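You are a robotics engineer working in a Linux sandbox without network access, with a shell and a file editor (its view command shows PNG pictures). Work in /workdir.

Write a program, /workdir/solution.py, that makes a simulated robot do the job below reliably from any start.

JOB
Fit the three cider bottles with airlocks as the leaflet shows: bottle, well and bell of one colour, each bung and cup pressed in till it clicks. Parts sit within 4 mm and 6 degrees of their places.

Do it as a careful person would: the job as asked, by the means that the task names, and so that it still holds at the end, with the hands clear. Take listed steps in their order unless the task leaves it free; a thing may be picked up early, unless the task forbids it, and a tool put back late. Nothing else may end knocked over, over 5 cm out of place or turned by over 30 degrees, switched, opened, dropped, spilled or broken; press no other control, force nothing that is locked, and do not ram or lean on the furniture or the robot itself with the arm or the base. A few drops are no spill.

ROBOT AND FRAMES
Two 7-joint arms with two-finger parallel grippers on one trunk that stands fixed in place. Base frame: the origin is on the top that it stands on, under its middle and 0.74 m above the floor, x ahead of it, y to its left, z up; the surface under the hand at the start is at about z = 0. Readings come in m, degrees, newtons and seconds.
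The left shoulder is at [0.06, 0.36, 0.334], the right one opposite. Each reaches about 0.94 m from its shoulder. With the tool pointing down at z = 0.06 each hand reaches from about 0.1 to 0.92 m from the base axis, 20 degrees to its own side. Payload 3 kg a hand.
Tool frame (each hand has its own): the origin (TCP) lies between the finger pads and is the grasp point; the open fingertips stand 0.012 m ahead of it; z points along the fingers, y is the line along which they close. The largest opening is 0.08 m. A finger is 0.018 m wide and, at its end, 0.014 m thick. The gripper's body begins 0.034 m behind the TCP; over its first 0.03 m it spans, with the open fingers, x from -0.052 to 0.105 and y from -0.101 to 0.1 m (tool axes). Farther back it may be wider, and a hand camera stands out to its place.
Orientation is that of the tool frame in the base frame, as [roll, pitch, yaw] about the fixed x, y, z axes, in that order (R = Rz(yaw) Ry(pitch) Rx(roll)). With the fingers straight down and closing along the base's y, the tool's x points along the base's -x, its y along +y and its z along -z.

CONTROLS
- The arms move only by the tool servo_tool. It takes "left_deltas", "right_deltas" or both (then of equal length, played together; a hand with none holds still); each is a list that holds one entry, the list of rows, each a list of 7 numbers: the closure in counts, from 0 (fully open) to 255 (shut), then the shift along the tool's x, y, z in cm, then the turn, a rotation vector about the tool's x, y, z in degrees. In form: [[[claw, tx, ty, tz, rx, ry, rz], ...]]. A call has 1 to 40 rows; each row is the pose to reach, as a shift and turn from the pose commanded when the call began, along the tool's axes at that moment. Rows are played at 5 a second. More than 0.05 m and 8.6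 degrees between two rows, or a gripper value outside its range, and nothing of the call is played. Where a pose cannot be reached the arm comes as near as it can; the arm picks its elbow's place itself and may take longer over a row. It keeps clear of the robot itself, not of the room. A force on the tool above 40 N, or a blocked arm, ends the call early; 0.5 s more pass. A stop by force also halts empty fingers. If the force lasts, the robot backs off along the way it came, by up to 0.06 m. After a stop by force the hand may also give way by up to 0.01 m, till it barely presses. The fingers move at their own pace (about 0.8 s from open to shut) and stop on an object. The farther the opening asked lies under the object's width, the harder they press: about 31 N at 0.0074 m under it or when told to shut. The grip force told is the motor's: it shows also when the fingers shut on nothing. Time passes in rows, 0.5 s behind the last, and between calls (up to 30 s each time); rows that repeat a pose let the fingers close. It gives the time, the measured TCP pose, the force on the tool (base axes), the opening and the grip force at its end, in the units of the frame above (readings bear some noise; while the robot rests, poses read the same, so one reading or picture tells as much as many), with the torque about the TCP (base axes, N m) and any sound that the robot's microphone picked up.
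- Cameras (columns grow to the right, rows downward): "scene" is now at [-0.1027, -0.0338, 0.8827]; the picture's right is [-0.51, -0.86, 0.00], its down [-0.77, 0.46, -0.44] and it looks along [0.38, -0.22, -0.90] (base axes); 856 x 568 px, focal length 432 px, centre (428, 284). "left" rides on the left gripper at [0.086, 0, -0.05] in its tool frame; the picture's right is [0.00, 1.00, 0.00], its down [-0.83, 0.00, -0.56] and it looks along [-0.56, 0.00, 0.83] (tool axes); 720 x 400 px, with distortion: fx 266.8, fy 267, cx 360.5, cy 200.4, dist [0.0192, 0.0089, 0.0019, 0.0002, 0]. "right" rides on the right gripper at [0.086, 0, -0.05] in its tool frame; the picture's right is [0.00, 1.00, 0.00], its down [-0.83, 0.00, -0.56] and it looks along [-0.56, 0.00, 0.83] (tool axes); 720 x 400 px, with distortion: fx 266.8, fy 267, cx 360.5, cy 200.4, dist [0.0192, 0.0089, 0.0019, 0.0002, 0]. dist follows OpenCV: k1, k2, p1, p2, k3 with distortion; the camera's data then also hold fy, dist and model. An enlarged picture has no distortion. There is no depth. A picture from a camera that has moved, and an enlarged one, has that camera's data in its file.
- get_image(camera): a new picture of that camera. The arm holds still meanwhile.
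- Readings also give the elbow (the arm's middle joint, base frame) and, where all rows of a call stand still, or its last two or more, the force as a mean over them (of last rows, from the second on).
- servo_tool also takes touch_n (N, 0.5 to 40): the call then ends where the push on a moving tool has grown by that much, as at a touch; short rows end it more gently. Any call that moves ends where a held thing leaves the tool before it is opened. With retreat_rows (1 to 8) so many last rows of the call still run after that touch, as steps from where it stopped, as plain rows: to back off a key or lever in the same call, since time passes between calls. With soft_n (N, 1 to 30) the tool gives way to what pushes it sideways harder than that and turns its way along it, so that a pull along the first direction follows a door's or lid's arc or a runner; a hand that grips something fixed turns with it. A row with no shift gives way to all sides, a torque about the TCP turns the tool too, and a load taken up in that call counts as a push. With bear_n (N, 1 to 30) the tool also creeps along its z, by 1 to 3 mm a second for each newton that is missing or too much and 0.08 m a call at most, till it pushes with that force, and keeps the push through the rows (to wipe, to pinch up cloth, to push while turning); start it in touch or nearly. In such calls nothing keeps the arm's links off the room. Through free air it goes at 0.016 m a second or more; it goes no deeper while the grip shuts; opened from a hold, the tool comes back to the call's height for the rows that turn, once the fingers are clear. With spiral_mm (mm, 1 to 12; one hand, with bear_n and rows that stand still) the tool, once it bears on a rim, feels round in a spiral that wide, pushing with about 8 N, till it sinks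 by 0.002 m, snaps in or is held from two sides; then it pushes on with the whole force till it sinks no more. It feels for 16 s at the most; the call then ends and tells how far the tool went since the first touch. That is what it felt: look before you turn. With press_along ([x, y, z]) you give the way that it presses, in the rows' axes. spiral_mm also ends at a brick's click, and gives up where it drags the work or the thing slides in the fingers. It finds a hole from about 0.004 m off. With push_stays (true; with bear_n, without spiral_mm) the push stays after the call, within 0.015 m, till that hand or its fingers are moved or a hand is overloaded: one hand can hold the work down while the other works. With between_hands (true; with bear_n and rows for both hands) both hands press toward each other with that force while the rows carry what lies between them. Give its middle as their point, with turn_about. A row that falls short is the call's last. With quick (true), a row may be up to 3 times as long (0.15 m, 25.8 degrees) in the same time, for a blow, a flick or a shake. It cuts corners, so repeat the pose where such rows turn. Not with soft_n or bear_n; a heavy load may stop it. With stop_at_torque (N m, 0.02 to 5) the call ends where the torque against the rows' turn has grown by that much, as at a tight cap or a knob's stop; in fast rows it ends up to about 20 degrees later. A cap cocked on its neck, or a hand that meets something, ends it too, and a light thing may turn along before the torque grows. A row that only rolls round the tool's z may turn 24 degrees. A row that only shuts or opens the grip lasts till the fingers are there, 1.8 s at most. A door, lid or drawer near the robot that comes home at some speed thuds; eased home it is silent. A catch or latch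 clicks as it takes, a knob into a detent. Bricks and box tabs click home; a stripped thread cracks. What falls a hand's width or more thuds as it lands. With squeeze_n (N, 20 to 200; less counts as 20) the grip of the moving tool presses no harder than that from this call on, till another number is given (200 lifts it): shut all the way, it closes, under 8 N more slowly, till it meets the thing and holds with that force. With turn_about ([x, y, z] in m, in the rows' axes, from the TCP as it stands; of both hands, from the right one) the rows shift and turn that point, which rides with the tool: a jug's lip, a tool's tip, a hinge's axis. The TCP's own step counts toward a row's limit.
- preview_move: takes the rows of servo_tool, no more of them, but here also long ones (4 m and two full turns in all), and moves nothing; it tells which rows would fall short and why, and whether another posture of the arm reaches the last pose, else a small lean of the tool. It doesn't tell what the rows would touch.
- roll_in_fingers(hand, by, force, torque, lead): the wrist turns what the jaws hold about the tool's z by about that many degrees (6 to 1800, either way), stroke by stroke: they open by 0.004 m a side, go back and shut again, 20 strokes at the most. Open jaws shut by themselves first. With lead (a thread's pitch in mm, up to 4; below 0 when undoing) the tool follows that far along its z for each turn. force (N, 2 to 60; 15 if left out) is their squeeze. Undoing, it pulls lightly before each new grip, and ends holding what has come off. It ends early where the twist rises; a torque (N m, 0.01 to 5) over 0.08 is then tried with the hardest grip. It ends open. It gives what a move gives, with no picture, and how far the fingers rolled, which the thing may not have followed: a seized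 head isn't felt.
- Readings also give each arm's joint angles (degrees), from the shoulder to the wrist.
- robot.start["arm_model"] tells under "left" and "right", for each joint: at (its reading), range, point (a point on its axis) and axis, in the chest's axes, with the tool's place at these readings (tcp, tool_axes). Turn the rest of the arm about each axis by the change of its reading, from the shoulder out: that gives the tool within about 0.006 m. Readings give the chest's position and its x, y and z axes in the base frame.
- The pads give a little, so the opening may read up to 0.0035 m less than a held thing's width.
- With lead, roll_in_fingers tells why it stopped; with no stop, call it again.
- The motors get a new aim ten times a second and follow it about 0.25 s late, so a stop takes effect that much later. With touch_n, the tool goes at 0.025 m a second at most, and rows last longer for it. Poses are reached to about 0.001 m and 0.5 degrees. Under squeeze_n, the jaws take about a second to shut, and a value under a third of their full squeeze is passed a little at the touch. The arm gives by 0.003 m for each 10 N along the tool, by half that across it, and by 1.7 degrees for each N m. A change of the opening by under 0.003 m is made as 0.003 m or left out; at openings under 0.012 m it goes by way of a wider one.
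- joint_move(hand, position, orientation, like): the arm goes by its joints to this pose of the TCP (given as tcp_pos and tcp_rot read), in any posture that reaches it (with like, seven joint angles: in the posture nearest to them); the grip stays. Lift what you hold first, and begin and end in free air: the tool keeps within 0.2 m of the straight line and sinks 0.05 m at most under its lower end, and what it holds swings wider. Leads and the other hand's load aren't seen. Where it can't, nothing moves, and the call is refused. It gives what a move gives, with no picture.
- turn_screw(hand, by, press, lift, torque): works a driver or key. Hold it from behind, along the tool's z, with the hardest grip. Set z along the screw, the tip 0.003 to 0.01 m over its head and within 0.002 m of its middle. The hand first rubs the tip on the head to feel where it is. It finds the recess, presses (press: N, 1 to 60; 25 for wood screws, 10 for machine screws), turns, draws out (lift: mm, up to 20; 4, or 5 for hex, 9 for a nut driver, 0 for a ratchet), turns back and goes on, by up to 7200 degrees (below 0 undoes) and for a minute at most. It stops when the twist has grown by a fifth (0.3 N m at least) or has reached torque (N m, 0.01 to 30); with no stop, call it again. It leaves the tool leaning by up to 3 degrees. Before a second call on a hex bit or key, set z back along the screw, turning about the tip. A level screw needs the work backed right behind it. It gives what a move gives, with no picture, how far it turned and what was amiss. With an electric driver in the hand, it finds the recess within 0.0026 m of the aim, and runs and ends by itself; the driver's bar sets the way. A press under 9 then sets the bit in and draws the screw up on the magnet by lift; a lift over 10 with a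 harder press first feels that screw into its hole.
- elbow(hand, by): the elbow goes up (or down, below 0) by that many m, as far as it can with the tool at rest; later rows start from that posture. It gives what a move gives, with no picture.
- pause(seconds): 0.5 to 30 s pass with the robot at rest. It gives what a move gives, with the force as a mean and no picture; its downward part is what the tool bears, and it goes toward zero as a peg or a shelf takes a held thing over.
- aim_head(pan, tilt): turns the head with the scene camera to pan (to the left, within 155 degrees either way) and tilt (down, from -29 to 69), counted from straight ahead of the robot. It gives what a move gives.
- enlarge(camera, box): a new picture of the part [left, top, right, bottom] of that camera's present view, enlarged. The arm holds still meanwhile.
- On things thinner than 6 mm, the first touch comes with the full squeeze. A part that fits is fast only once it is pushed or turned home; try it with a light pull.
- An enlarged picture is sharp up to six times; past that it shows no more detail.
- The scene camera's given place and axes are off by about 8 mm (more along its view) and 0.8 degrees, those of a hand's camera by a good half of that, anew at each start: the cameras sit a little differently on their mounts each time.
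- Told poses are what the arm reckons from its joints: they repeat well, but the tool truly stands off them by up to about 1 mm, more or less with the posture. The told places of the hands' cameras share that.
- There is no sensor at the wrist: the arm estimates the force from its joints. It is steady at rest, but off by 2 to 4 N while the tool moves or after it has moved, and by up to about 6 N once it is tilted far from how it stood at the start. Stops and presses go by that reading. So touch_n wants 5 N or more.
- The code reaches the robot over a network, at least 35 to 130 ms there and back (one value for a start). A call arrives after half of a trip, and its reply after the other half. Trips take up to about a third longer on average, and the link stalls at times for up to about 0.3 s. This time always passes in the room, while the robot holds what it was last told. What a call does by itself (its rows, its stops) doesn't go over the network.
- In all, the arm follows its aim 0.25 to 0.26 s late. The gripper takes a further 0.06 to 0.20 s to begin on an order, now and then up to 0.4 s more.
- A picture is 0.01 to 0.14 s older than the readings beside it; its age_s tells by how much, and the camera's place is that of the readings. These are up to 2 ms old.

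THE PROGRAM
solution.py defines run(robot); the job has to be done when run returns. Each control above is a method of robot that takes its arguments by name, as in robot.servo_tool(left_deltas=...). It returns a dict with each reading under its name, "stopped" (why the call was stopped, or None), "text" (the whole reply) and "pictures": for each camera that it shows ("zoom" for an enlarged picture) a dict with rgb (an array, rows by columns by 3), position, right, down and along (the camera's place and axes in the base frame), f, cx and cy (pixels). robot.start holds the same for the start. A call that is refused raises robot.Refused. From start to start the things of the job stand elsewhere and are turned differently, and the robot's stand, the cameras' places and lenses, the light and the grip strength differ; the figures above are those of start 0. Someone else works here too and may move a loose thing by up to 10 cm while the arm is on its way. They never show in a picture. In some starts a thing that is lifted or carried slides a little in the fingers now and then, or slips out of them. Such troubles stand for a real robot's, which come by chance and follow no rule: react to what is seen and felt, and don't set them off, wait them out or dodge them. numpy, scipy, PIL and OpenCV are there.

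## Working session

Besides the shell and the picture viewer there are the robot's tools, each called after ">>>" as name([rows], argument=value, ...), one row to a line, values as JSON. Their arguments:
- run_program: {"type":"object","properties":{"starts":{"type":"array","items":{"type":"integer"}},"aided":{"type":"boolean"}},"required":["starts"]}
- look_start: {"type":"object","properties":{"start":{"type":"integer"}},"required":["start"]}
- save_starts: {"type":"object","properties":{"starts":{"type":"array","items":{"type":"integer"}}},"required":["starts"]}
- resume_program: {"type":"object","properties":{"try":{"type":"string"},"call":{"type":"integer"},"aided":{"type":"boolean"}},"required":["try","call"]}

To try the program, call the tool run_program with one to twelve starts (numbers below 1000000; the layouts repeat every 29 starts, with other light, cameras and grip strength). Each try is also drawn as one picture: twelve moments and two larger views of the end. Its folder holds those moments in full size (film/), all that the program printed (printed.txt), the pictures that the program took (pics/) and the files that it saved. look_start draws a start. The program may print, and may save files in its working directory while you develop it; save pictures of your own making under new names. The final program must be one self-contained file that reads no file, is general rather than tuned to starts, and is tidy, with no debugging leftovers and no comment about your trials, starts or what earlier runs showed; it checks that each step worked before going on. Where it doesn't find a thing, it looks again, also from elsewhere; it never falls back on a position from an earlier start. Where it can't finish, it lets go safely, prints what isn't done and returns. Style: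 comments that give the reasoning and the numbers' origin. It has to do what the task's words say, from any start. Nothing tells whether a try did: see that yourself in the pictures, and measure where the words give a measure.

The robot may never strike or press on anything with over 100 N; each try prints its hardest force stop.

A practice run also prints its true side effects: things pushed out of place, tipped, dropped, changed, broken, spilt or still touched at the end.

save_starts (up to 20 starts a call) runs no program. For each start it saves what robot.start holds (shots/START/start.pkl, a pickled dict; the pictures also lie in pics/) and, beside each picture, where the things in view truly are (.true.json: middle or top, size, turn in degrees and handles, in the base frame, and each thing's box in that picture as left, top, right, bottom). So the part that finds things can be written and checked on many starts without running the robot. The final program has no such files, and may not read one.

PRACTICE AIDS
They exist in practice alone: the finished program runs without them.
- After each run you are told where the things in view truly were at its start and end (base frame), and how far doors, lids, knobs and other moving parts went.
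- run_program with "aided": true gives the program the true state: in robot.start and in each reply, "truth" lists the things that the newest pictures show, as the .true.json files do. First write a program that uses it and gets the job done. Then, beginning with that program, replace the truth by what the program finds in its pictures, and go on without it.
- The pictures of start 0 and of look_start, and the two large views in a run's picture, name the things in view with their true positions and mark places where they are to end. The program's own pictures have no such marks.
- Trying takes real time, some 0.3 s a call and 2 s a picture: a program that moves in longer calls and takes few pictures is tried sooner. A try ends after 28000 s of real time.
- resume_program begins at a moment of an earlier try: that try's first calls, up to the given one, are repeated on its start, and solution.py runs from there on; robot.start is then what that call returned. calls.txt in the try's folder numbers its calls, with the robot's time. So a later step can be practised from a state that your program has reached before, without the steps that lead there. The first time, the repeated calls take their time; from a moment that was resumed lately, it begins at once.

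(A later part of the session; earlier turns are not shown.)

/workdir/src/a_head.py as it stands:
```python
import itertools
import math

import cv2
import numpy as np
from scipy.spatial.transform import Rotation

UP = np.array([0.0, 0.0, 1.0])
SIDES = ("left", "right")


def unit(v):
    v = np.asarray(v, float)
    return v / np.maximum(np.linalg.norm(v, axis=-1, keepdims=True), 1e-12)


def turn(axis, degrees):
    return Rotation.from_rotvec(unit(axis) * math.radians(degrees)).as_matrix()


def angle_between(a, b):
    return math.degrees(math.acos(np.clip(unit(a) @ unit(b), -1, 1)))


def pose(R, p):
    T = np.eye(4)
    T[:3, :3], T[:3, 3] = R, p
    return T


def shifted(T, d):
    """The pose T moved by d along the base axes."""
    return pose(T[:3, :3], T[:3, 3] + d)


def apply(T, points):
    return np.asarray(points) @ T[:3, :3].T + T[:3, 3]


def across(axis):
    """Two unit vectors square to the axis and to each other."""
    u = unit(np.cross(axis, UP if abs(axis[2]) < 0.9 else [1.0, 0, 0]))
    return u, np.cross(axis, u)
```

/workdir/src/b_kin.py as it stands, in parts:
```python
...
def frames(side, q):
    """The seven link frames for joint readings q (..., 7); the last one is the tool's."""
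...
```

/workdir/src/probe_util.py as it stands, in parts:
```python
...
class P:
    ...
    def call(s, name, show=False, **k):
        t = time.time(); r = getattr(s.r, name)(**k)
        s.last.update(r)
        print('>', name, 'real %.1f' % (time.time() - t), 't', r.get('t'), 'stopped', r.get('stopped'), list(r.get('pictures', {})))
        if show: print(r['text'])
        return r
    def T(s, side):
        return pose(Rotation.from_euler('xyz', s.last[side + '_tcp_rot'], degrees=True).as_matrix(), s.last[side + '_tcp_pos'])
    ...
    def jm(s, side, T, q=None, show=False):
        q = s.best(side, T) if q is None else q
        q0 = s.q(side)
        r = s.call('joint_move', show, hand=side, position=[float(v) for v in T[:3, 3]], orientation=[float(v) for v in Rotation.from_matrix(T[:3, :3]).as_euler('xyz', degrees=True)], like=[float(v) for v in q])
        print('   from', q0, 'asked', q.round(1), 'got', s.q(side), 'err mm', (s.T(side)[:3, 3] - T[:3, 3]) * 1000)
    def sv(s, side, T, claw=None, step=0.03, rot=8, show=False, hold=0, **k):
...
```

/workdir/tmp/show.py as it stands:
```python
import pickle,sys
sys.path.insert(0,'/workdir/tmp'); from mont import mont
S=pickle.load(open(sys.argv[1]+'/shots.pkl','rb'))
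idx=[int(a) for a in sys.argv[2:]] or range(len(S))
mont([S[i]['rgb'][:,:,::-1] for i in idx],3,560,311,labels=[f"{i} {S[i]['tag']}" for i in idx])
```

```bash
cd /workdir; cat > src/p7.py <<'E'
def run(robot):
    p = P(robot)
    for side in SIDES:
        p.sv(side, shifted(p.T(side), [0, 0, 0.15]))
    def steps(side, q, size):
        q = np.array(q, float); q0 = p.q(side); n = int(np.ceil(abs(q - q0).max() / size))
        for i in range(n):
            qi = q0 + (q - q0) * (i + 1) / n
            try: p.jm(side, frames(side, qi)[6], qi)
            except robot.Refused as e: print('REFUSED', qi, e)
    print('park in steps'); steps('left', [0, -60, 0, 100, 0, 70, 0.0], 15)
    for a, b in [([-18.6, 9.9, -27.2, 31.8, 29.5, 112.2, -127.7], [-59.9, 4.3, 2.2, 63.3, 55.4, 81.2, -175.8]),
                 ([23.1, -4.3, -52.8, 94.8, -55.4, 76.4, -37.4], [41.9, -47.2, -60.1, 104.7, -51.7, 24.5, 27.2]),
                 ([82.8, 6.5, -113.4, 110.8, 39., 164.8, -30.1], [36.8, 53.1, -98.1, 61.3, -39.2, 163.1, -70.1])]:
        print('--- to a'); steps('right', a, 40)
        D = np.linalg.inv(p.T('right')) @ frames('right', b)[6]
        r = p.call('preview_move', True, right_deltas=[[[0] + [float(x) for x in np.r_[D[:3, 3] * 100, np.degrees(Rotation.from_matrix(D[:3, :3]).as_rotvec())]]]])
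        print('--- to b'); steps('right', b, 15)
        print('--- back'); steps('right', a, 200)
        print('--- again'); steps('right', b, 200)
E
cat src/a_head.py src/b_kin.py src/probe_util.py src/p7.py > solution.py
```

```text
(no output)
```

>>> run_program(starts=[28], aided=true)

```text
start 28: the program ran to its end; ended at 53 s after 41 calls; force stops 0; side effects: none; picture: runs/014_start28/film.png
truly, at the start (base frame, m): green cider bottle middle [0.245, 0.643, 0.084], turned -138.0 degrees; green airlock bell middle [0.141, -0.084, 0.028], turned -100.0 degrees; yellow cider bottle middle [0.342, 0.613, 0.084], turned 33.0 degrees; yellow airlock bell middle [0.361, 0.024, 0.043], turned -113.0 degrees; red cider bottle middle [0.412, 0.464, 0.084], turned 130.0 degrees; red airlock bell middle [0.453, -0.152, 0.028], turned 33.0 degrees; rubber bung middle [0.173, -0.167, 0.016], turned 59.0 degrees; airlock cup middle [0.164, 0.128, 0.019], turned 178.0 degrees; rubber bung middle [0.37, -0.205, 0.016], turned 21.0 degrees; airlock cup middle [0.278, 0.002, 0.034], turned -18.0 degrees; rubber bung middle [0.24, -0.22, 0.016], turned 52.0 degrees; airlock cup middle [0.469, -0.085, 0.019], turned -79.0 degrees; leaflet middle [0.607, 0.199, 0.133], turned -86.0 degrees; airlock board middle [0.325, -0.051, 0.016], turned -89.0 degrees
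truly, at the end (base frame, m): green cider bottle middle [0.245, 0.643, 0.084], turned -138.0 degrees; green airlock bell middle [0.141, -0.084, 0.028], turned -100.0 degrees; yellow cider bottle middle [0.342, 0.613, 0.084], turned 33.0 degrees; yellow airlock bell middle [0.361, 0.024, 0.043], turned -113.0 degrees; red cider bottle middle [0.412, 0.464, 0.084], turned 130.0 degrees; red airlock bell middle [0.453, -0.152, 0.028], turned 33.0 degrees; rubber bung middle [0.173, -0.167, 0.016], turned 59.0 degrees; airlock cup middle [0.164, 0.128, 0.019], turned 178.0 degrees; rubber bung middle [0.37, -0.205, 0.016], turned 21.0 degrees; airlock cup middle [0.278, 0.002, 0.034], turned -18.0 degrees; rubber bung middle [0.24, -0.22, 0.016], turned 52.0 degrees; airlock cup middle [0.469, -0.085, 0.019], turned -79.0 degrees
ed [ 55.6 -13.8 -84.8 109.4  10.   90.6 -11.7] got [ 55.2 -13.9 -84.5 109.5  10.2  90.4 -11.8] err mm [-0.1222 -0.2189  0.426 ]
> joint_move real 1.5 t 42.8 stopped None []
   from [ 55.2 -13.9 -84.5 109.5  10.2  90.4 -11.8] asked [ 69.2  -3.7 -99.1 110.1  24.5 127.7 -20.9] got [ 64.   -5.1 -93.4 110.3  24.  126.8 -19.7] err mm [-0.0647 -0.9477  0.0474]
> joint_move real 0.9 t 44.5 stopped None []
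   from [ 64.   -5.1 -93.4 110.3  24.  126.8 -19.7] asked [  82.8    6.5 -113.4  110.8   39.   164.8  -30.1] got [  78.     8.1 -109.3  110.3   37.8  165.7  -32.6] err mm [-0.5879 -0.1812  0.4123]
> preview_move real 0.1 t None stopped None []
every row is in reach
--- to b
> joint_move real 0.7 t 45.6 stopped None []
   from [  78.     8.1 -109.3  110.3   37.8  165.7  -32.6] asked [  71.1   15.6 -107.4  102.1   25.   165.3  -38.8] got [  70.5   16.4 -107.2  101.9   24.4  165.5  -40. ] err mm [-0.4203 -0.135   0.4354]
> joint_move real 0.7 t 46.6 stopped None []
   from [  70.5   16.4 -107.2  101.9   24.4  165.5  -40. ] asked [  64.3   23.1 -105.6   94.    12.1  164.8  -45.1] got [  64.7   22.9 -105.9   94.    12.2  164.6  -44.7] err mm [-0.2945 -0.3676 -0.113 ]
> joint_move real 1.0 t 47.6 stopped None []
   from [  64.7   22.9 -105.9   94.    12.2  164.6  -44.7] asked [  57.4   30.6 -103.7   85.8   -0.7  164.4  -51.4] got [  58.1   29.5 -103.8   85.8    0.3  164.3  -49.1] err mm [-0.1714 -0.1854  0.0402]
> joint_move real 0.6 t 48.6 stopped None []
   from [  58.1   29.5 -103.8   85.8    0.3  164.3  -49.1] asked [  50.5   38.1 -101.8   77.6  -13.5  164.   -57.6] got [  50.9   36.5 -101.1   77.3  -12.5  164.4  -54.6] err mm [0.0083 0.2011 0.2162]
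> joint_move real 0.6 t 49.7 stopped None []
   from [  50.9   36.5 -101.1   77.3  -12.5  164.4  -54.6] asked [  43.7   45.6 -100.    69.5  -26.4  163.5  -63.8] got [  43.5   46.  -100.3   69.4  -26.3  163.4  -64.1] err mm [0.1904 0.2886 0.3335]
> joint_move real 0.7 t 50.8 stopped None []
   from [  43.5   46.  -100.3   69.4  -26.3  163.4  -64.1] asked [ 36.8  53.1 -98.1  61.3 -39.2 163.1 -70.1] got [ 36.9  51.1 -95.7  60.7 -39.9 164.3 -67.8] err mm [-0.0635  0.2776  0.3187]
--- back
> joint_move real 1.7 t 53.3 stopped None []
   from [ 36.9  51.1 -95.7  60.7 -39.9 164.3 -67.8] asked [  82.8    6.5 -113.4  110.8   39.   164.8  -30.1] got [  78.1    7.4 -108.9  110.5   38.   165.6  -32.1] err mm [-0.1879 -0.3812 -0.1877]
--- again
REFUSED [ 36.8  53.1 -98.1  61.3 -39.2 163.1 -70.1] it found no way there; nothing moved
```

```bash
cd /workdir; grep -v '^>' runs/014_start28/printed.txt | cut -c1-190 | head -50
```

```text
   q [-21.4 -29.   -2.7 121.3  -1.2  87.6 -23.7] p [0.4178 0.5265 0.5104] err mm [-0.7  0.2 -0.3] F [-1.3, -0.5, -0.4] w 0.08 0.0
   q [38.6 21.5  5.7 73.8 -2.1 84.8 44.1] p [0.5507 0.0964 0.4373] err mm [-0.7  0.2 -0.4] F [1.3, -0.3, -0.7] w 0.08 0.1
park in steps
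   from [-21.4 -29.   -2.6 121.4  -1.3  87.5 -23.7] asked [-14.3 -39.3  -1.7 114.3  -0.9  81.7 -15.8] got [-14.5 -39.2  -1.5 114.1  -0.9  82.  -15.8] err mm [-0.5148  0.1354 -0.0861]
   from [-14.5 -39.2  -1.5 114.1  -0.9  82.  -15.8] asked [ -7.1 -49.7  -0.9 107.1  -0.4  75.8  -7.9] got [ -6.9 -49.6  -0.9 107.   -0.6  75.9  -7.7] err mm [ 0.2158 -0.0183 -0.0005]
   from [ -6.9 -49.6  -0.9 107.   -0.6  75.9  -7.7] asked [ -0. -60.   0. 100.   0.  70.   0.] got [ -0.2 -59.9   0.1  99.8   0.1  70.2   0. ] err mm [ 0.4681 -0.1    -0.1329]
--- to a
   from [38.6 21.6  5.7 73.8 -2.1 84.8 44.1] asked [27.2 19.3 -0.9 65.4  4.2 90.3  9.7] got [23.9 19.1  3.5 65.7  2.9 90.  10.3] err mm [-0.2871 -0.3423  0.3473]
   from [23.9 19.1  3.5 65.7  2.9 90.  10.3] asked [ 15.7  16.9  -7.5  57.   10.5  95.8 -24.6] got [ 13.1  17.2  -3.9  56.5   9.4  96.  -24.2] err mm [ 0.2756  0.0476 -0.0611]
   from [ 13.1  17.2  -3.9  56.5   9.4  96.  -24.2] asked [  4.3  14.6 -14.   48.6  16.9 101.2 -59. ] got [ -0.9  14.1  -6.6  49.   14.5 100.6 -58.2] err mm [ 0.4481 -0.1947  0.1911]
   from [ -0.9  14.1  -6.6  49.   14.5 100.6 -58.2] asked [ -7.2  12.2 -20.6  40.2  23.2 106.7 -93.3] got [-14.5  11.6  -9.8  40.7  19.6 106.1 -92.5] err mm [ 0.3083 -0.3085 -0.974 ]
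   from [-14.5  11.6  -9.8  40.7  19.6 106.1 -92.5] asked [ -18.6    9.9  -27.2   31.8   29.5  112.2 -127.7] got [ -27.1    8.3  -13.6   33.7   24.5  110.7 -127. ] err mm [-0.7647  0.0848  0
every row is in reach
--- to b
   from [ -27.1    8.3  -13.6   33.7   24.5  110.7 -127. ] asked [ -35.3    7.3   -9.6   41.1   32.2  103.3 -139.2] got [ -31.7    7.8  -14.4   40.4   33.5  104.  -139.1] err mm [ 0.3787  0.
   from [ -31.7    7.8  -14.4   40.4   33.5  104.  -139.1] asked [ -43.5    6.3   -5.7   48.5   40.    96.  -151.4] got [ -35.3    6.3  -15.5   48.8   41.7   96.2 -152. ] err mm [ 0.0252  0.
   from [ -35.3    6.3  -15.5   48.8   41.7   96.2 -152. ] asked [ -51.7    5.3   -1.7   55.9   47.7   88.6 -163.6] got [ -38.5    5.4  -16.8   55.9   49.8   89.3 -163.9] err mm [ 0.1745  0.
   from [ -38.5    5.4  -16.8   55.9   49.8   89.3 -163.9] asked [ -59.9    4.3    2.2   63.3   55.4   81.2 -175.8] got [ -58.4    4.1    0.7   63.6   55.3   81.  -175.8] err mm [-0.0785  0.
--- back
   from [ -58.4    4.1    0.7   63.6   55.3   81.  -175.8] asked [ -18.6    9.9  -27.2   31.8   29.5  112.2 -127.7] got [ -19.9    8.   -22.7   34.9   26.4  110.4 -127.7] err mm [ 0.5353  1.
--- again
REFUSED [ -59.9    4.3    2.2   63.3   55.4   81.2 -175.8] it found no way there; nothing moved
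--- to a
   from [ -19.9    8.   -22.7   34.9   26.4  110.4 -127.7] asked [ -5.6   3.9 -32.7  54.9  -0.9  99.1 -97.6] got [-12.3   3.6 -25.1  54.9  -1.8  99.1 -97.1] err mm [-0.1455  0.2109 -0.5641]
   from [-12.3   3.6 -25.1  54.9  -1.8  99.1 -97.1] asked [  8.8  -0.2 -42.8  74.8 -28.1  87.7 -67.5] got [ -9.8  -0.4 -24.2  75.2 -28.   87.5 -67.7] err mm [ 0.3531  1.0076 -0.1879]
   from [ -9.8  -0.4 -24.2  75.2 -28.   87.5 -67.7] asked [ 23.1  -4.3 -52.8  94.8 -55.4  76.4 -37.4] got [ 24.7  -4.2 -54.3  94.5 -55.1  76.8 -37.5] err mm [ 0.511   0.8583 -0.0981]
every row is in reach
--- to b
   from [ 24.7  -4.2 -54.3  94.5 -55.1  76.8 -37.5] asked [ 28.1 -12.8 -55.5  96.5 -54.4  66.3 -24.6] got [ 28.1 -12.7 -55.3  96.6 -54.6  66.5 -24.2] err mm [ 0.657   0.9858 -0.7839]
   from [ 28.1 -12.7 -55.3  96.6 -54.6  66.5 -24.2] asked [ 31.6 -21.4 -56.6  98.6 -53.7  55.9 -11.6] got [ 27.5 -19.6 -54.2  99.  -51.1  54.3 -12.5] err mm [-0.0758  0.7564 -0.0781]
   from [ 27.5 -19.6 -54.2  99.  -51.1  54.3 -12.5] asked [ 35.  -30.  -57.8 100.6 -53.1  45.4   1.3] got [ 32.4 -28.2 -56.8 101.  -50.1  44.    0. ] err mm [ 0.36    1.0921 -0.141 ]
   from [ 32.4 -28.2 -56.8 101.  -50.1  44.    0. ] asked [ 38.5 -38.6 -58.9 102.7 -52.4  35.   14.3] got [ 36.3 -36.6 -58.5 103.  -49.1  33.7  12.9] err mm [ 0.1025  0.7133 -0.1671]
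   from [ 36.3 -36.6 -58.5 103.  -49.1  33.7  12.9] asked [ 41.9 -47.2 -60.1 104.7 -51.7  24.5  27.2] got [ 40.4 -45.5 -60.  105.1 -48.   23.2  25. ] err mm [ 0.3456  0.8573 -0.1249]
--- back
   from [ 40.4 -45.5 -60.  105.1 -48.   23.2  25. ] asked [ 23.1  -4.3 -52.8  94.8 -55.4  76.4 -37.4] got [ 24.7  -4.5 -54.2  94.8 -55.7  76.6 -37.2] err mm [ 0.011   0.2583 -0.1981]
--- again
   from [ 24.7  -4.5 -54.2  94.8 -55.7  76.6 -37.2] asked [ 41.9 -47.2 -60.1 104.7 -51.7  24.5  27.2] got [ 28.5 -34.2 -56.2 108.  -19.   16.3   6.7] err mm [ 0.5456  1.1573 -0.2249]
--- to a
   from [ 28.5 -34.2 -56.2 108.  -19.   16.3   6.7] asked [ 42.1 -24.  -70.5 108.7  -4.5  53.4  -2.5] got [ 42.3 -24.5 -70.6 108.7  -5.   53.3  -2.1] err mm [-0.1726 -0.2023  0.6715]
   from [ 42.3 -24.5 -70.6 108.7  -5.   53.3  -2.1] asked [ 55.6 -13.8 -84.8 109.4  10.   90.6 -11.7] got [ 55.2 -13.9 -84.5 109.5  10.2  90.4 -11.8] err mm [-0.1222 -0.2189  0.426 ]
   from [ 55.2 -13.9 -84.5 109.5  10.2  90.4 -11.8] asked [ 69.2  -3.7 -99.1 110.1  24.5 127.7 -20.9] got [ 64.   -5.1 -93.4 110.3  24.  126.8 -19.7] err mm [-0.0647 -0.9477  0.0474]
   from [ 64.   -5.1 -93.4 110.3  24.  126.8 -19.7] asked [  82.8    6.5 -113.4  110.8   39.   164.8  -30.1] got [  78.     8.1 -109.3  110.3   37.8  165.7  -32.6] err mm [-0.5879 -0.1812  0
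every row is in reach
--- to b
   from [  78.     8.1 -109.3  110.3   37.8  165.7  -32.6] asked [  71.1   15.6 -107.4  102.1   25.   165.3  -38.8] got [  70.5   16.4 -107.2  101.9   24.4  165.5  -40. ] err mm [-0.4203 -0.
   from [  70.5   16.4 -107.2  101.9   24.4  165.5  -40. ] asked [  64.3   23.1 -105.6   94.    12.1  164.8  -45.1] got [  64.7   22.9 -105.9   94.    12.2  164.6  -44.7] err mm [-0.2945 -0.
   from [  64.7   22.9 -105.9   94.    12.2  164.6  -44.7] asked [  57.4   30.6 -103.7   85.8   -0.7  164.4  -51.4] got [  58.1   29.5 -103.8   85.8    0.3  164.3  -49.1] err mm [-0.1714 -0.
   from [  58.1   29.5 -103.8   85.8    0.3  164.3  -49.1] asked [  50.5   38.1 -101.8   77.6  -13.5  164.   -57.6] got [  50.9   36.5 -101.1   77.3  -12.5  164.4  -54.6] err mm [0.0083 0.20
   from [  50.9   36.5 -101.1   77.3  -12.5  164.4  -54.6] asked [  43.7   45.6 -100.    69.5  -26.4  163.5  -63.8] got [  43.5   46.  -100.3   69.4  -26.3  163.4  -64.1] err mm [0.1904 0.28
   from [  43.5   46.  -100.3   69.4  -26.3  163.4  -64.1] asked [ 36.8  53.1 -98.1  61.3 -39.2 163.1 -70.1] got [ 36.9  51.1 -95.7  60.7 -39.9 164.3 -67.8] err mm [-0.0635  0.2776  0.3187]
```

```bash
cd /workdir; cat src/p4.py | head -80; grep -v '^>' runs/011_start1/printed.txt | cut -c1-260 | sed -n 1,200p | grep -v -E '^(left_|right_|chest|head|left j|right j)' | head -90
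```

```text
def run(robot):
    p = P(robot)
    truth(p, 'bung', [0.38, -0.429, 0.016])
    g = down([0.38, -0.429, 0.028])
    for dz in (0.25, 0.15, 0.1, 0.05):
        p.sv('right', shifted(g, [0, 0, dz]), claw=60)
        T = p.pic('right', tag=str(dz))['truth']; print([(t['centre'], t['tilt']) for t in T if 'bung' in t['name']])
   q [ 12.  -24.9  -4.2 134.6  -1.8  70.1   8.7] p [0.4763 0.3068 0.3956] err mm [-0.2  0.3 -0.4] F [3.2, -0.7, -0.7] w 0.0799 0.0
   q [ -0.1 -31.4   0.1 140.1   0.   71.3   0. ] p [ 0.4438 -0.3601  0.3951] err mm [-0.4 -0.1 -0.4] F [-0.3, -2.3, -1.0] w 0.0799 0.1
   q [  2.5 -35.3 -15.4 154.9 -10.2  59.8  -5.1] p [0.4009 0.4416 0.3078] err mm [-0.1  0.6  0.8] F [0.4, 0.9, -0.3] w 0.0799 0.1
   q [  2.5 -25.1 -17.6 162.2 -11.   42.4  -5.5] p [0.4012 0.4413 0.2169] err mm [ 0.2  0.3 -0.1] F [0.6, 0.6, 2.3] w 0.0799 0.2
   q [  3.5 -14.5 -19.1 164.9  -9.6  29.2  -6.2] p [0.4007 0.4403 0.1572] err mm [-0.3 -0.7  0.2] F [1.3, 2.1, 1.5] w 0.0799 0.1
   q [  3.6 -14.4 -19.3 164.8  -9.6  28.8  -6.8] p [0.4018 0.4411 0.157 ] err mm [0.8 0.1 0. ] F [2.6, 0.8, -0.2] w 0.0289 30.3
   q [  3.2 -28.2 -18.  161.2 -11.7  46.4  -4.7] p [0.4007 0.4412 0.2365] err mm [-0.3  0.2 -0.5] F [0.7, -0.5, -4.7] w 0.0289 29.5
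   q [  3.1 -37.6 -14.4 148.9  -9.4  68.5  -4.9] p [0.4022 0.441  0.3575] err mm [1.2 0.  0.5] F [0.4, 0.7, -6.6] w 0.0289 29.8
   q [ 24.1 -36.9  27.3 143.7  16.7  70.9  40.9] p [0.2704 0.05   0.3724] err mm [-0.6 -0.5 -0.6] F [2.0, 0.8, -5.3] w 0.0289 30.1
   q [ 23.8 -25.5  33.7 157.   19.6  46.2  41.1] p [0.2714 0.0506 0.2327] err mm [ 0.4  0.1 -0.3] F [0.0, -0.4, -3.6] w 0.0289 30.0
   q [ 21.4 -15.5  37.4 160.   17.5  33.6  43.2] p [0.2707 0.0509 0.1732] err mm [-0.3  0.4  5.2] F [2.4, -0.7, -5.1] w 0.0285 30.0
["stopped in row 13 (left hand): the force on the tool changed by as much as was asked; the commanded pose now lies on the row's line, as far along as the tool got"]
   q [ 21.2 -15.4  37.5 159.7  16.9  33.9  43.4] p [0.2716 0.0503 0.1737] err mm [ 0.9 -0.6  0.5] F [0.7, -1.5, -0.6] w 0.0799 0.1
   q [ 23.9 -25.8  33.7 157.1  19.5  46.3  41.4] p [0.27   0.051  0.2335] err mm [-1.   0.5  0.5] F [2.2, -1.1, -1.2] w 0.0799 0.0
   q [ -5.6 -24.6 -24.3 131.4 -10.2  71.7 -24.6] p [0.4217 0.5994 0.4005] err mm [ 1.7 -0.6  0.5] F [2.3, -2.1, -2.0] w 0.0799 0.0
   truth yellow cider bottle [0.269, 0.05, 0.1] 0
   q [ -4.    3.8  -7.2 168.1   3.4   8.2 -14.5] p [ 0.3795 -0.429   0.0683] err mm [-0.5  0.   0.3] F [0.4, -0.8, 1.4] w 0.0611 0.0
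   truth rubber bung [0.38, -0.429, 0.016] 0
   q [ -9.4  14.6   0.1 165.5  10.   -0.1 -19.3] p [ 0.381  -0.4285  0.0276] err mm [ 1.   0.5 -0.4] F [0.6, 0.9, 1.2] w 0.0611 0.0
   q [ -9.7  14.4   0.1 165.8   9.9  -0.2 -19.5] p [ 0.3792 -0.4299  0.0283] err mm [-0.8 -0.9  0.3] F [2.3, 1.7, -0.2] w 0.0241 30.1
   q [ -3.9 -38.9  -8.1 159.6  -5.9  59.3  -7.1] p [ 0.3796 -0.4286  0.298 ] err mm [-0.4  0.4 -0. ] F [1.8, 0.0, -2.0] w 0.0241 30.4
   from [ -3.9 -38.9  -8.1 159.6  -5.9  59.3  -7.1] asked [ 31.3 -14.6  30.8 138.    9.1  55.   11. ] got [ 32.3 -14.5  29.6 137.9   8.9  55.1  11.1] err mm [ 0.9 -0.5  0.5]
   q [ 31.4  -6.3  31.8 143.    4.7  42.5  14.2] p [0.2692 0.05   0.2214] err mm [ 0.2  0.  -0.6] F [0.3, 1.2, -1.8] w 0.0241 29.7
   q [ 31.3  -5.4  32.  143.4   4.   41.2  15.3] p [0.2682 0.0502 0.2136] err mm [-0.8  0.2  0.6] F [-0.5, 0.0, 0.9] w 0.0292 29.8
0.016 []
   q [ 31.2  -4.7  31.9 143.4   4.2  41.   15. ] p [0.2688 0.0497 0.21  ] err mm [-0.2 -0.3 -1. ] F [0.2, -0.5, 0.3] w 0.0296 30.1
0.014 []
   q [ 31.3  -4.9  32.  143.7   4.2  40.1  15.1] p [0.2688 0.0506 0.2099] err mm [-0.2  0.6  0.9] F [1.4, 0.3, 0.2] w 0.0296 30.3
0.012 []
   q [ 31.1  -4.5  32.1 143.6   3.4  40.2  15.7] p [0.2691 0.0499 0.2076] err mm [ 0.1 -0.1  0.6] F [1.0, -0.8, 2.9] w 0.0296 29.2
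0.01 []
   q [ 31.1  -4.1  32.  143.4   3.6  40.4  15.3] p [0.2694 0.05   0.206 ] err mm [0.4 0.  1. ] F [-0.8, -1.8, 7.8] w 0.0296 30.2
0.008 []
   q [ 31.1  -3.7  32.  143.6   3.3  39.9  15.2] p [0.2692 0.05   0.2033] err mm [0.2 0.  0.3] F [0.4, -0.8, 6.7] w 0.0296 30.0
0.006 []
   q [ 31.1  -3.9  32.1 144.1   3.2  38.7  15.8] p [0.2694 0.0503 0.2024] err mm [0.4 0.3 1.4] F [-0.1, -1.9, 9.9] w 0.0296 29.9
0.004 []
   q [ 31.1  -3.5  32.1 143.8   2.9  39.2  16.1] p [0.2692 0.0503 0.2013] err mm [0.2 0.3 2.3] F [0.6, -2.7, 14.6] w 0.0296 30.3
0.002 []
   q [ 31.   -3.   32.1 144.    2.5  38.6  16.3] p [0.269  0.0499 0.198 ] err mm [ 0.  -0.1  1. ] F [-0.3, -3.8, 15.0] w 0.0296 30.2
0.0 ['heard: snap']
   q [ 31.   -2.8  32.2 144.    2.3  38.3  15.9] p [0.2692 0.0509 0.197 ] err mm [0.2 0.9 2. ] F [0.8, -3.6, 21.8] w 0.0296 30.5
-0.0020000000000000018 []
   q [ 31.   -2.6  32.2 144.    2.   38.2  16.5] p [0.269  0.0507 0.1955] err mm [0.  0.7 2.5] F [-2.8, -4.2, 28.1] w 0.0296 29.8
-0.004 []
   q [ 31.   -2.7  32.2 144.1   2.1  38.1  16.5] p [0.2689 0.0504 0.1955] err mm [-0.1  0.4  4.5] F [-4.2, -5.3, 38.3] w 0.0296 30.0
-0.005999999999999998 []
   q [ 31.   -2.8  32.2 144.2   2.2  38.   16.4] p [0.2688 0.0502 0.1954] err mm [-0.1 -0.2 -6.1] F [-2.1, -1.9, 22.5] w 0.0296 30.3
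   q [ 31.   -2.7  32.2 144.2   2.1  37.9  16.5] p [0.2691 0.0505 0.1954] err mm [0.3 0.3 0. ] F [-0.3, 0.7, -0.2] w 0.0614 0.0
   q [ 32.1 -13.8  30.  138.8   9.   54.   11. ] p [0.2682 0.0477 0.2873] err mm [-0.8 -2.3 -9.7] F [0.8, -1.3, -1.9] w 0.0614 0.0
   q [ 21.8 -42.5  19.1 160.   14.4  61.8  29.4] p [ 0.3    -0.1499  0.3004] err mm [0.  0.1 0.4] F [0.9, 0.5, -0.4] w 0.0614 0.0
   truth rubber bung [0.269, 0.051, 0.185] 0
   from [ 21.8 -42.5  19.1 160.   14.4  61.8  29.4] asked [ 47.6 -39.1   6.7 160.8   4.9  58.1 -61. ] got [ 47.9 -38.9   6.4 160.7   4.6  58.1 -60.7] err mm [0.1486 0.5245 0.3   ]
   q [ 11.2 -10.9  76.2 173.8  50.   13.8 -73. ] p [ 0.1487 -0.0984  0.0806] err mm [-0.4514 -0.6755 -0.4   ] F [1.4, -0.8, 1.1] w 0.0614 0.0
   q [ -55.   -20.5  147.5  162.5   90.2   10.8 -107. ] p [ 0.1492 -0.0966  0.0213] err mm [0.0486 1.1245 0.3   ] F [-1.8, -1.2, -0.3] w 0.0614 0.0
   q [ -52.8  -21.   145.2  162.6   90.5   12.2 -107.5] p [ 0.1491 -0.098   0.0212] err mm [-0.0514 -0.2755  0.2   ] F [0.7, 0.9, -1.1] w 0.0352 30.0
   q [  8.7 -12.7  79.8 173.2  54.2  15.4 -76.3] p [ 0.1492 -0.0978  0.0812] err mm [ 0.0486 -0.0755  0.2   ] F [1.4, -0.9, -2.7] w 0.0352 29.6
   q [  6.  -45.4  34.4 146.3  24.7  74.9 -86.3] p [ 0.2985 -0.0993  0.3707] err mm [-0.6514 -1.5755 -0.3   ] F [0.1, -1.4, -1.8] w 0.0352 29.8
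   from [  6.  -45.4  34.4 146.3  24.7  74.9 -86.3] asked [ 32.7 -22.7   7.8 155.3 105.9  77.5  46. ] got [ 32.7 -22.6   7.7 155.1 105.4  77.5  46.2] err mm [0.316  0.1794 0.    ]
   q [ 31.8  -0.9   7.7 155.3 108.1  81.9  24.1] p [0.2693 0.0495 0.2612] err mm [-0.384   0.3794  0.2   ] F [2.3, -0.1, -1.0] w 0.0366 30.3
   q [ 31.6   0.8   7.6 155.1 107.9  82.3  23.2] p [0.2692 0.0485 0.2521] err mm [-0.484  -0.6206  0.1   ] F [1.8, 0.7, 1.7] w 0.037 29.4
0.016 []
   q [ 31.6   1.6   7.5 154.5 107.3  82.4  22.6] p [0.2703 0.0497 0.2496] err mm [ 0.616   0.5794 -0.4   ] F [2.0, 1.7, 0.9] w 0.037 30.2
0.014 []
   q [ 31.7   1.4   7.7 154.8 107.7  82.   22.5] p [0.2692 0.0494 0.2486] err mm [-0.484   0.2794  0.6   ] F [0.9, -0.1, -0.8] w 0.037 29.8
0.012 []
   q [ 31.6   1.9   7.6 154.7 107.6  82.1  22.1] p [0.2694 0.0482 0.2455] err mm [-0.284  -0.9206 -0.5   ] F [0.3, 1.0, 0.9] w 0.037 29.9
0.01 []
   q [ 31.6   2.2   7.6 154.5 107.6  82.1  22. ] p [0.2703 0.0493 0.2445] err mm [0.616  0.1794 0.5   ] F [-0.5, -2.1, -0.5] w 0.037 30.0
0.008 []
   q [ 31.5   2.9   7.6 154.2 107.1  82.3  21.7] p [0.2699 0.0492 0.2416] err mm [ 0.216   0.0794 -0.4   ] F [3.2, -2.1, 0.4] w 0.037 29.9
0.006 []
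   q [ 31.6   3.    7.6 154.4 107.7  82.2  21.3] p [0.2696 0.0492 0.24  ] err mm [-0.084   0.0794  0.    ] F [2.5, 0.2, -1.3] w 0.037 30.1
0.004 []
   q [ 31.5   3.7   7.6 154.3 107.7  82.8  20.7] p [0.2695 0.0493 0.2379] err mm [-0.184   0.1794 -0.1   ] F [2.2, -1.1, 0.2] w 0.037 30.0
0.002 []
   q [ 31.5   3.6   7.6 154.2 107.6  82.4  21. ] p [0.2697 0.0495 0.2376] err mm [0.016  0.3794 1.6   ] F [3.5, -0.6, 7.2] w 0.037 30.2
0.0 []
   q [ 31.4   3.8   7.6 154.2 107.5  82.7  20.8] p [0.27   0.0494 0.2374] err mm [0.316  0.2794 3.4   ] F [2.7, -0.3, 16.5] w 0.037 29.9
-0.0020000000000000018 []
   q [ 31.3   4.4   7.5 154.1 107.6  83.2  20.1] p [0.2701 0.0491 0.2356] err mm [ 0.416  -0.0206  3.6   ] F [1.5, -3.7, 25.9] w 0.037 29.9
-0.004 ['heard: snap']
   q [ 31.3   5.4   7.5 153.8 107.5  83.1  19.8] p [0.2699 0.0493 0.2301] err mm [0.216  0.1794 0.1   ] F [-0.4, -3.0, 27.7] w 0.037 30.1
-0.005999999999999998 []
   q [ 31.4   5.6   7.6 153.7 107.4  82.9  19.5] p [0.2698 0.0495 0.2281] err mm [0.116  0.3794 0.1   ] F [-0.2, -2.7, 26.6] w 0.037 30.0
-0.008 []
   q [ 31.3   5.7   7.6 153.6 107.3  82.9  19.5] p [0.2699 0.0496 0.2281] err mm [0.216  0.4794 2.1   ] F [-1.0, -4.4, 33.8] w 0.037 30.2
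-0.010000000000000002 []
```

```bash
cd /workdir; python3 - <<'E'
import pickle,numpy as np
np.set_printoptions(precision=4,suppress=True,linewidth=170)
S=pickle.load(open('runs/011_start1/shots.pkl','rb'))
for i in (3,4,8,9,10,11):
    p=S[i]; print(p['cam'],p['position'],p['right'],p['down'],p['along'],p['f'],p['cx'],p['cy'],type(p['position']))
E
python3 tmp/show.py runs/012_start5
```

```text
right [ 0.2068 -0.0111  0.2715] [-0.7123  0.7019 -0.0042] [0.5782 0.5901 0.5636] [ 0.398   0.399  -0.8261] 266.8 360.5 200.4 <class 'numpy.ndarray'>
right [ 0.2068 -0.0111  0.2715] [-0.7123  0.7019 -0.0042] [0.5782 0.5901 0.5636] [ 0.398   0.399  -0.8261] 632.1 361.1 24.7 <class 'numpy.ndarray'>
right [0.2847 0.002  0.3471] [0.941  0.3382 0.0038] [ 0.1928 -0.5267 -0.8279] [-0.278   0.7799 -0.5608] 266.8 360.5 200.4 <class 'numpy.ndarray'>
right [0.2847 0.002  0.3471] [0.941  0.3382 0.0038] [ 0.1927 -0.5267 -0.8279] [-0.278   0.7799 -0.5608] 399.1 360.7 105.2 <class 'numpy.ndarray'>
scene [-0.0949  0.0064  0.8818] [ 0.098  -0.9952  0.    ] [-0.9003 -0.0887 -0.4262] [ 0.4241  0.0418 -0.9046] 367.2 428.0 284.0 <class 'numpy.ndarray'>
scene [-0.0949  0.0064  0.8818] [ 0.098  -0.9952  0.    ] [-0.9003 -0.0887 -0.4262] [ 0.4241  0.0418 -0.9046] 3476.0 468.7 534.9 <class 'numpy.ndarray'>
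```

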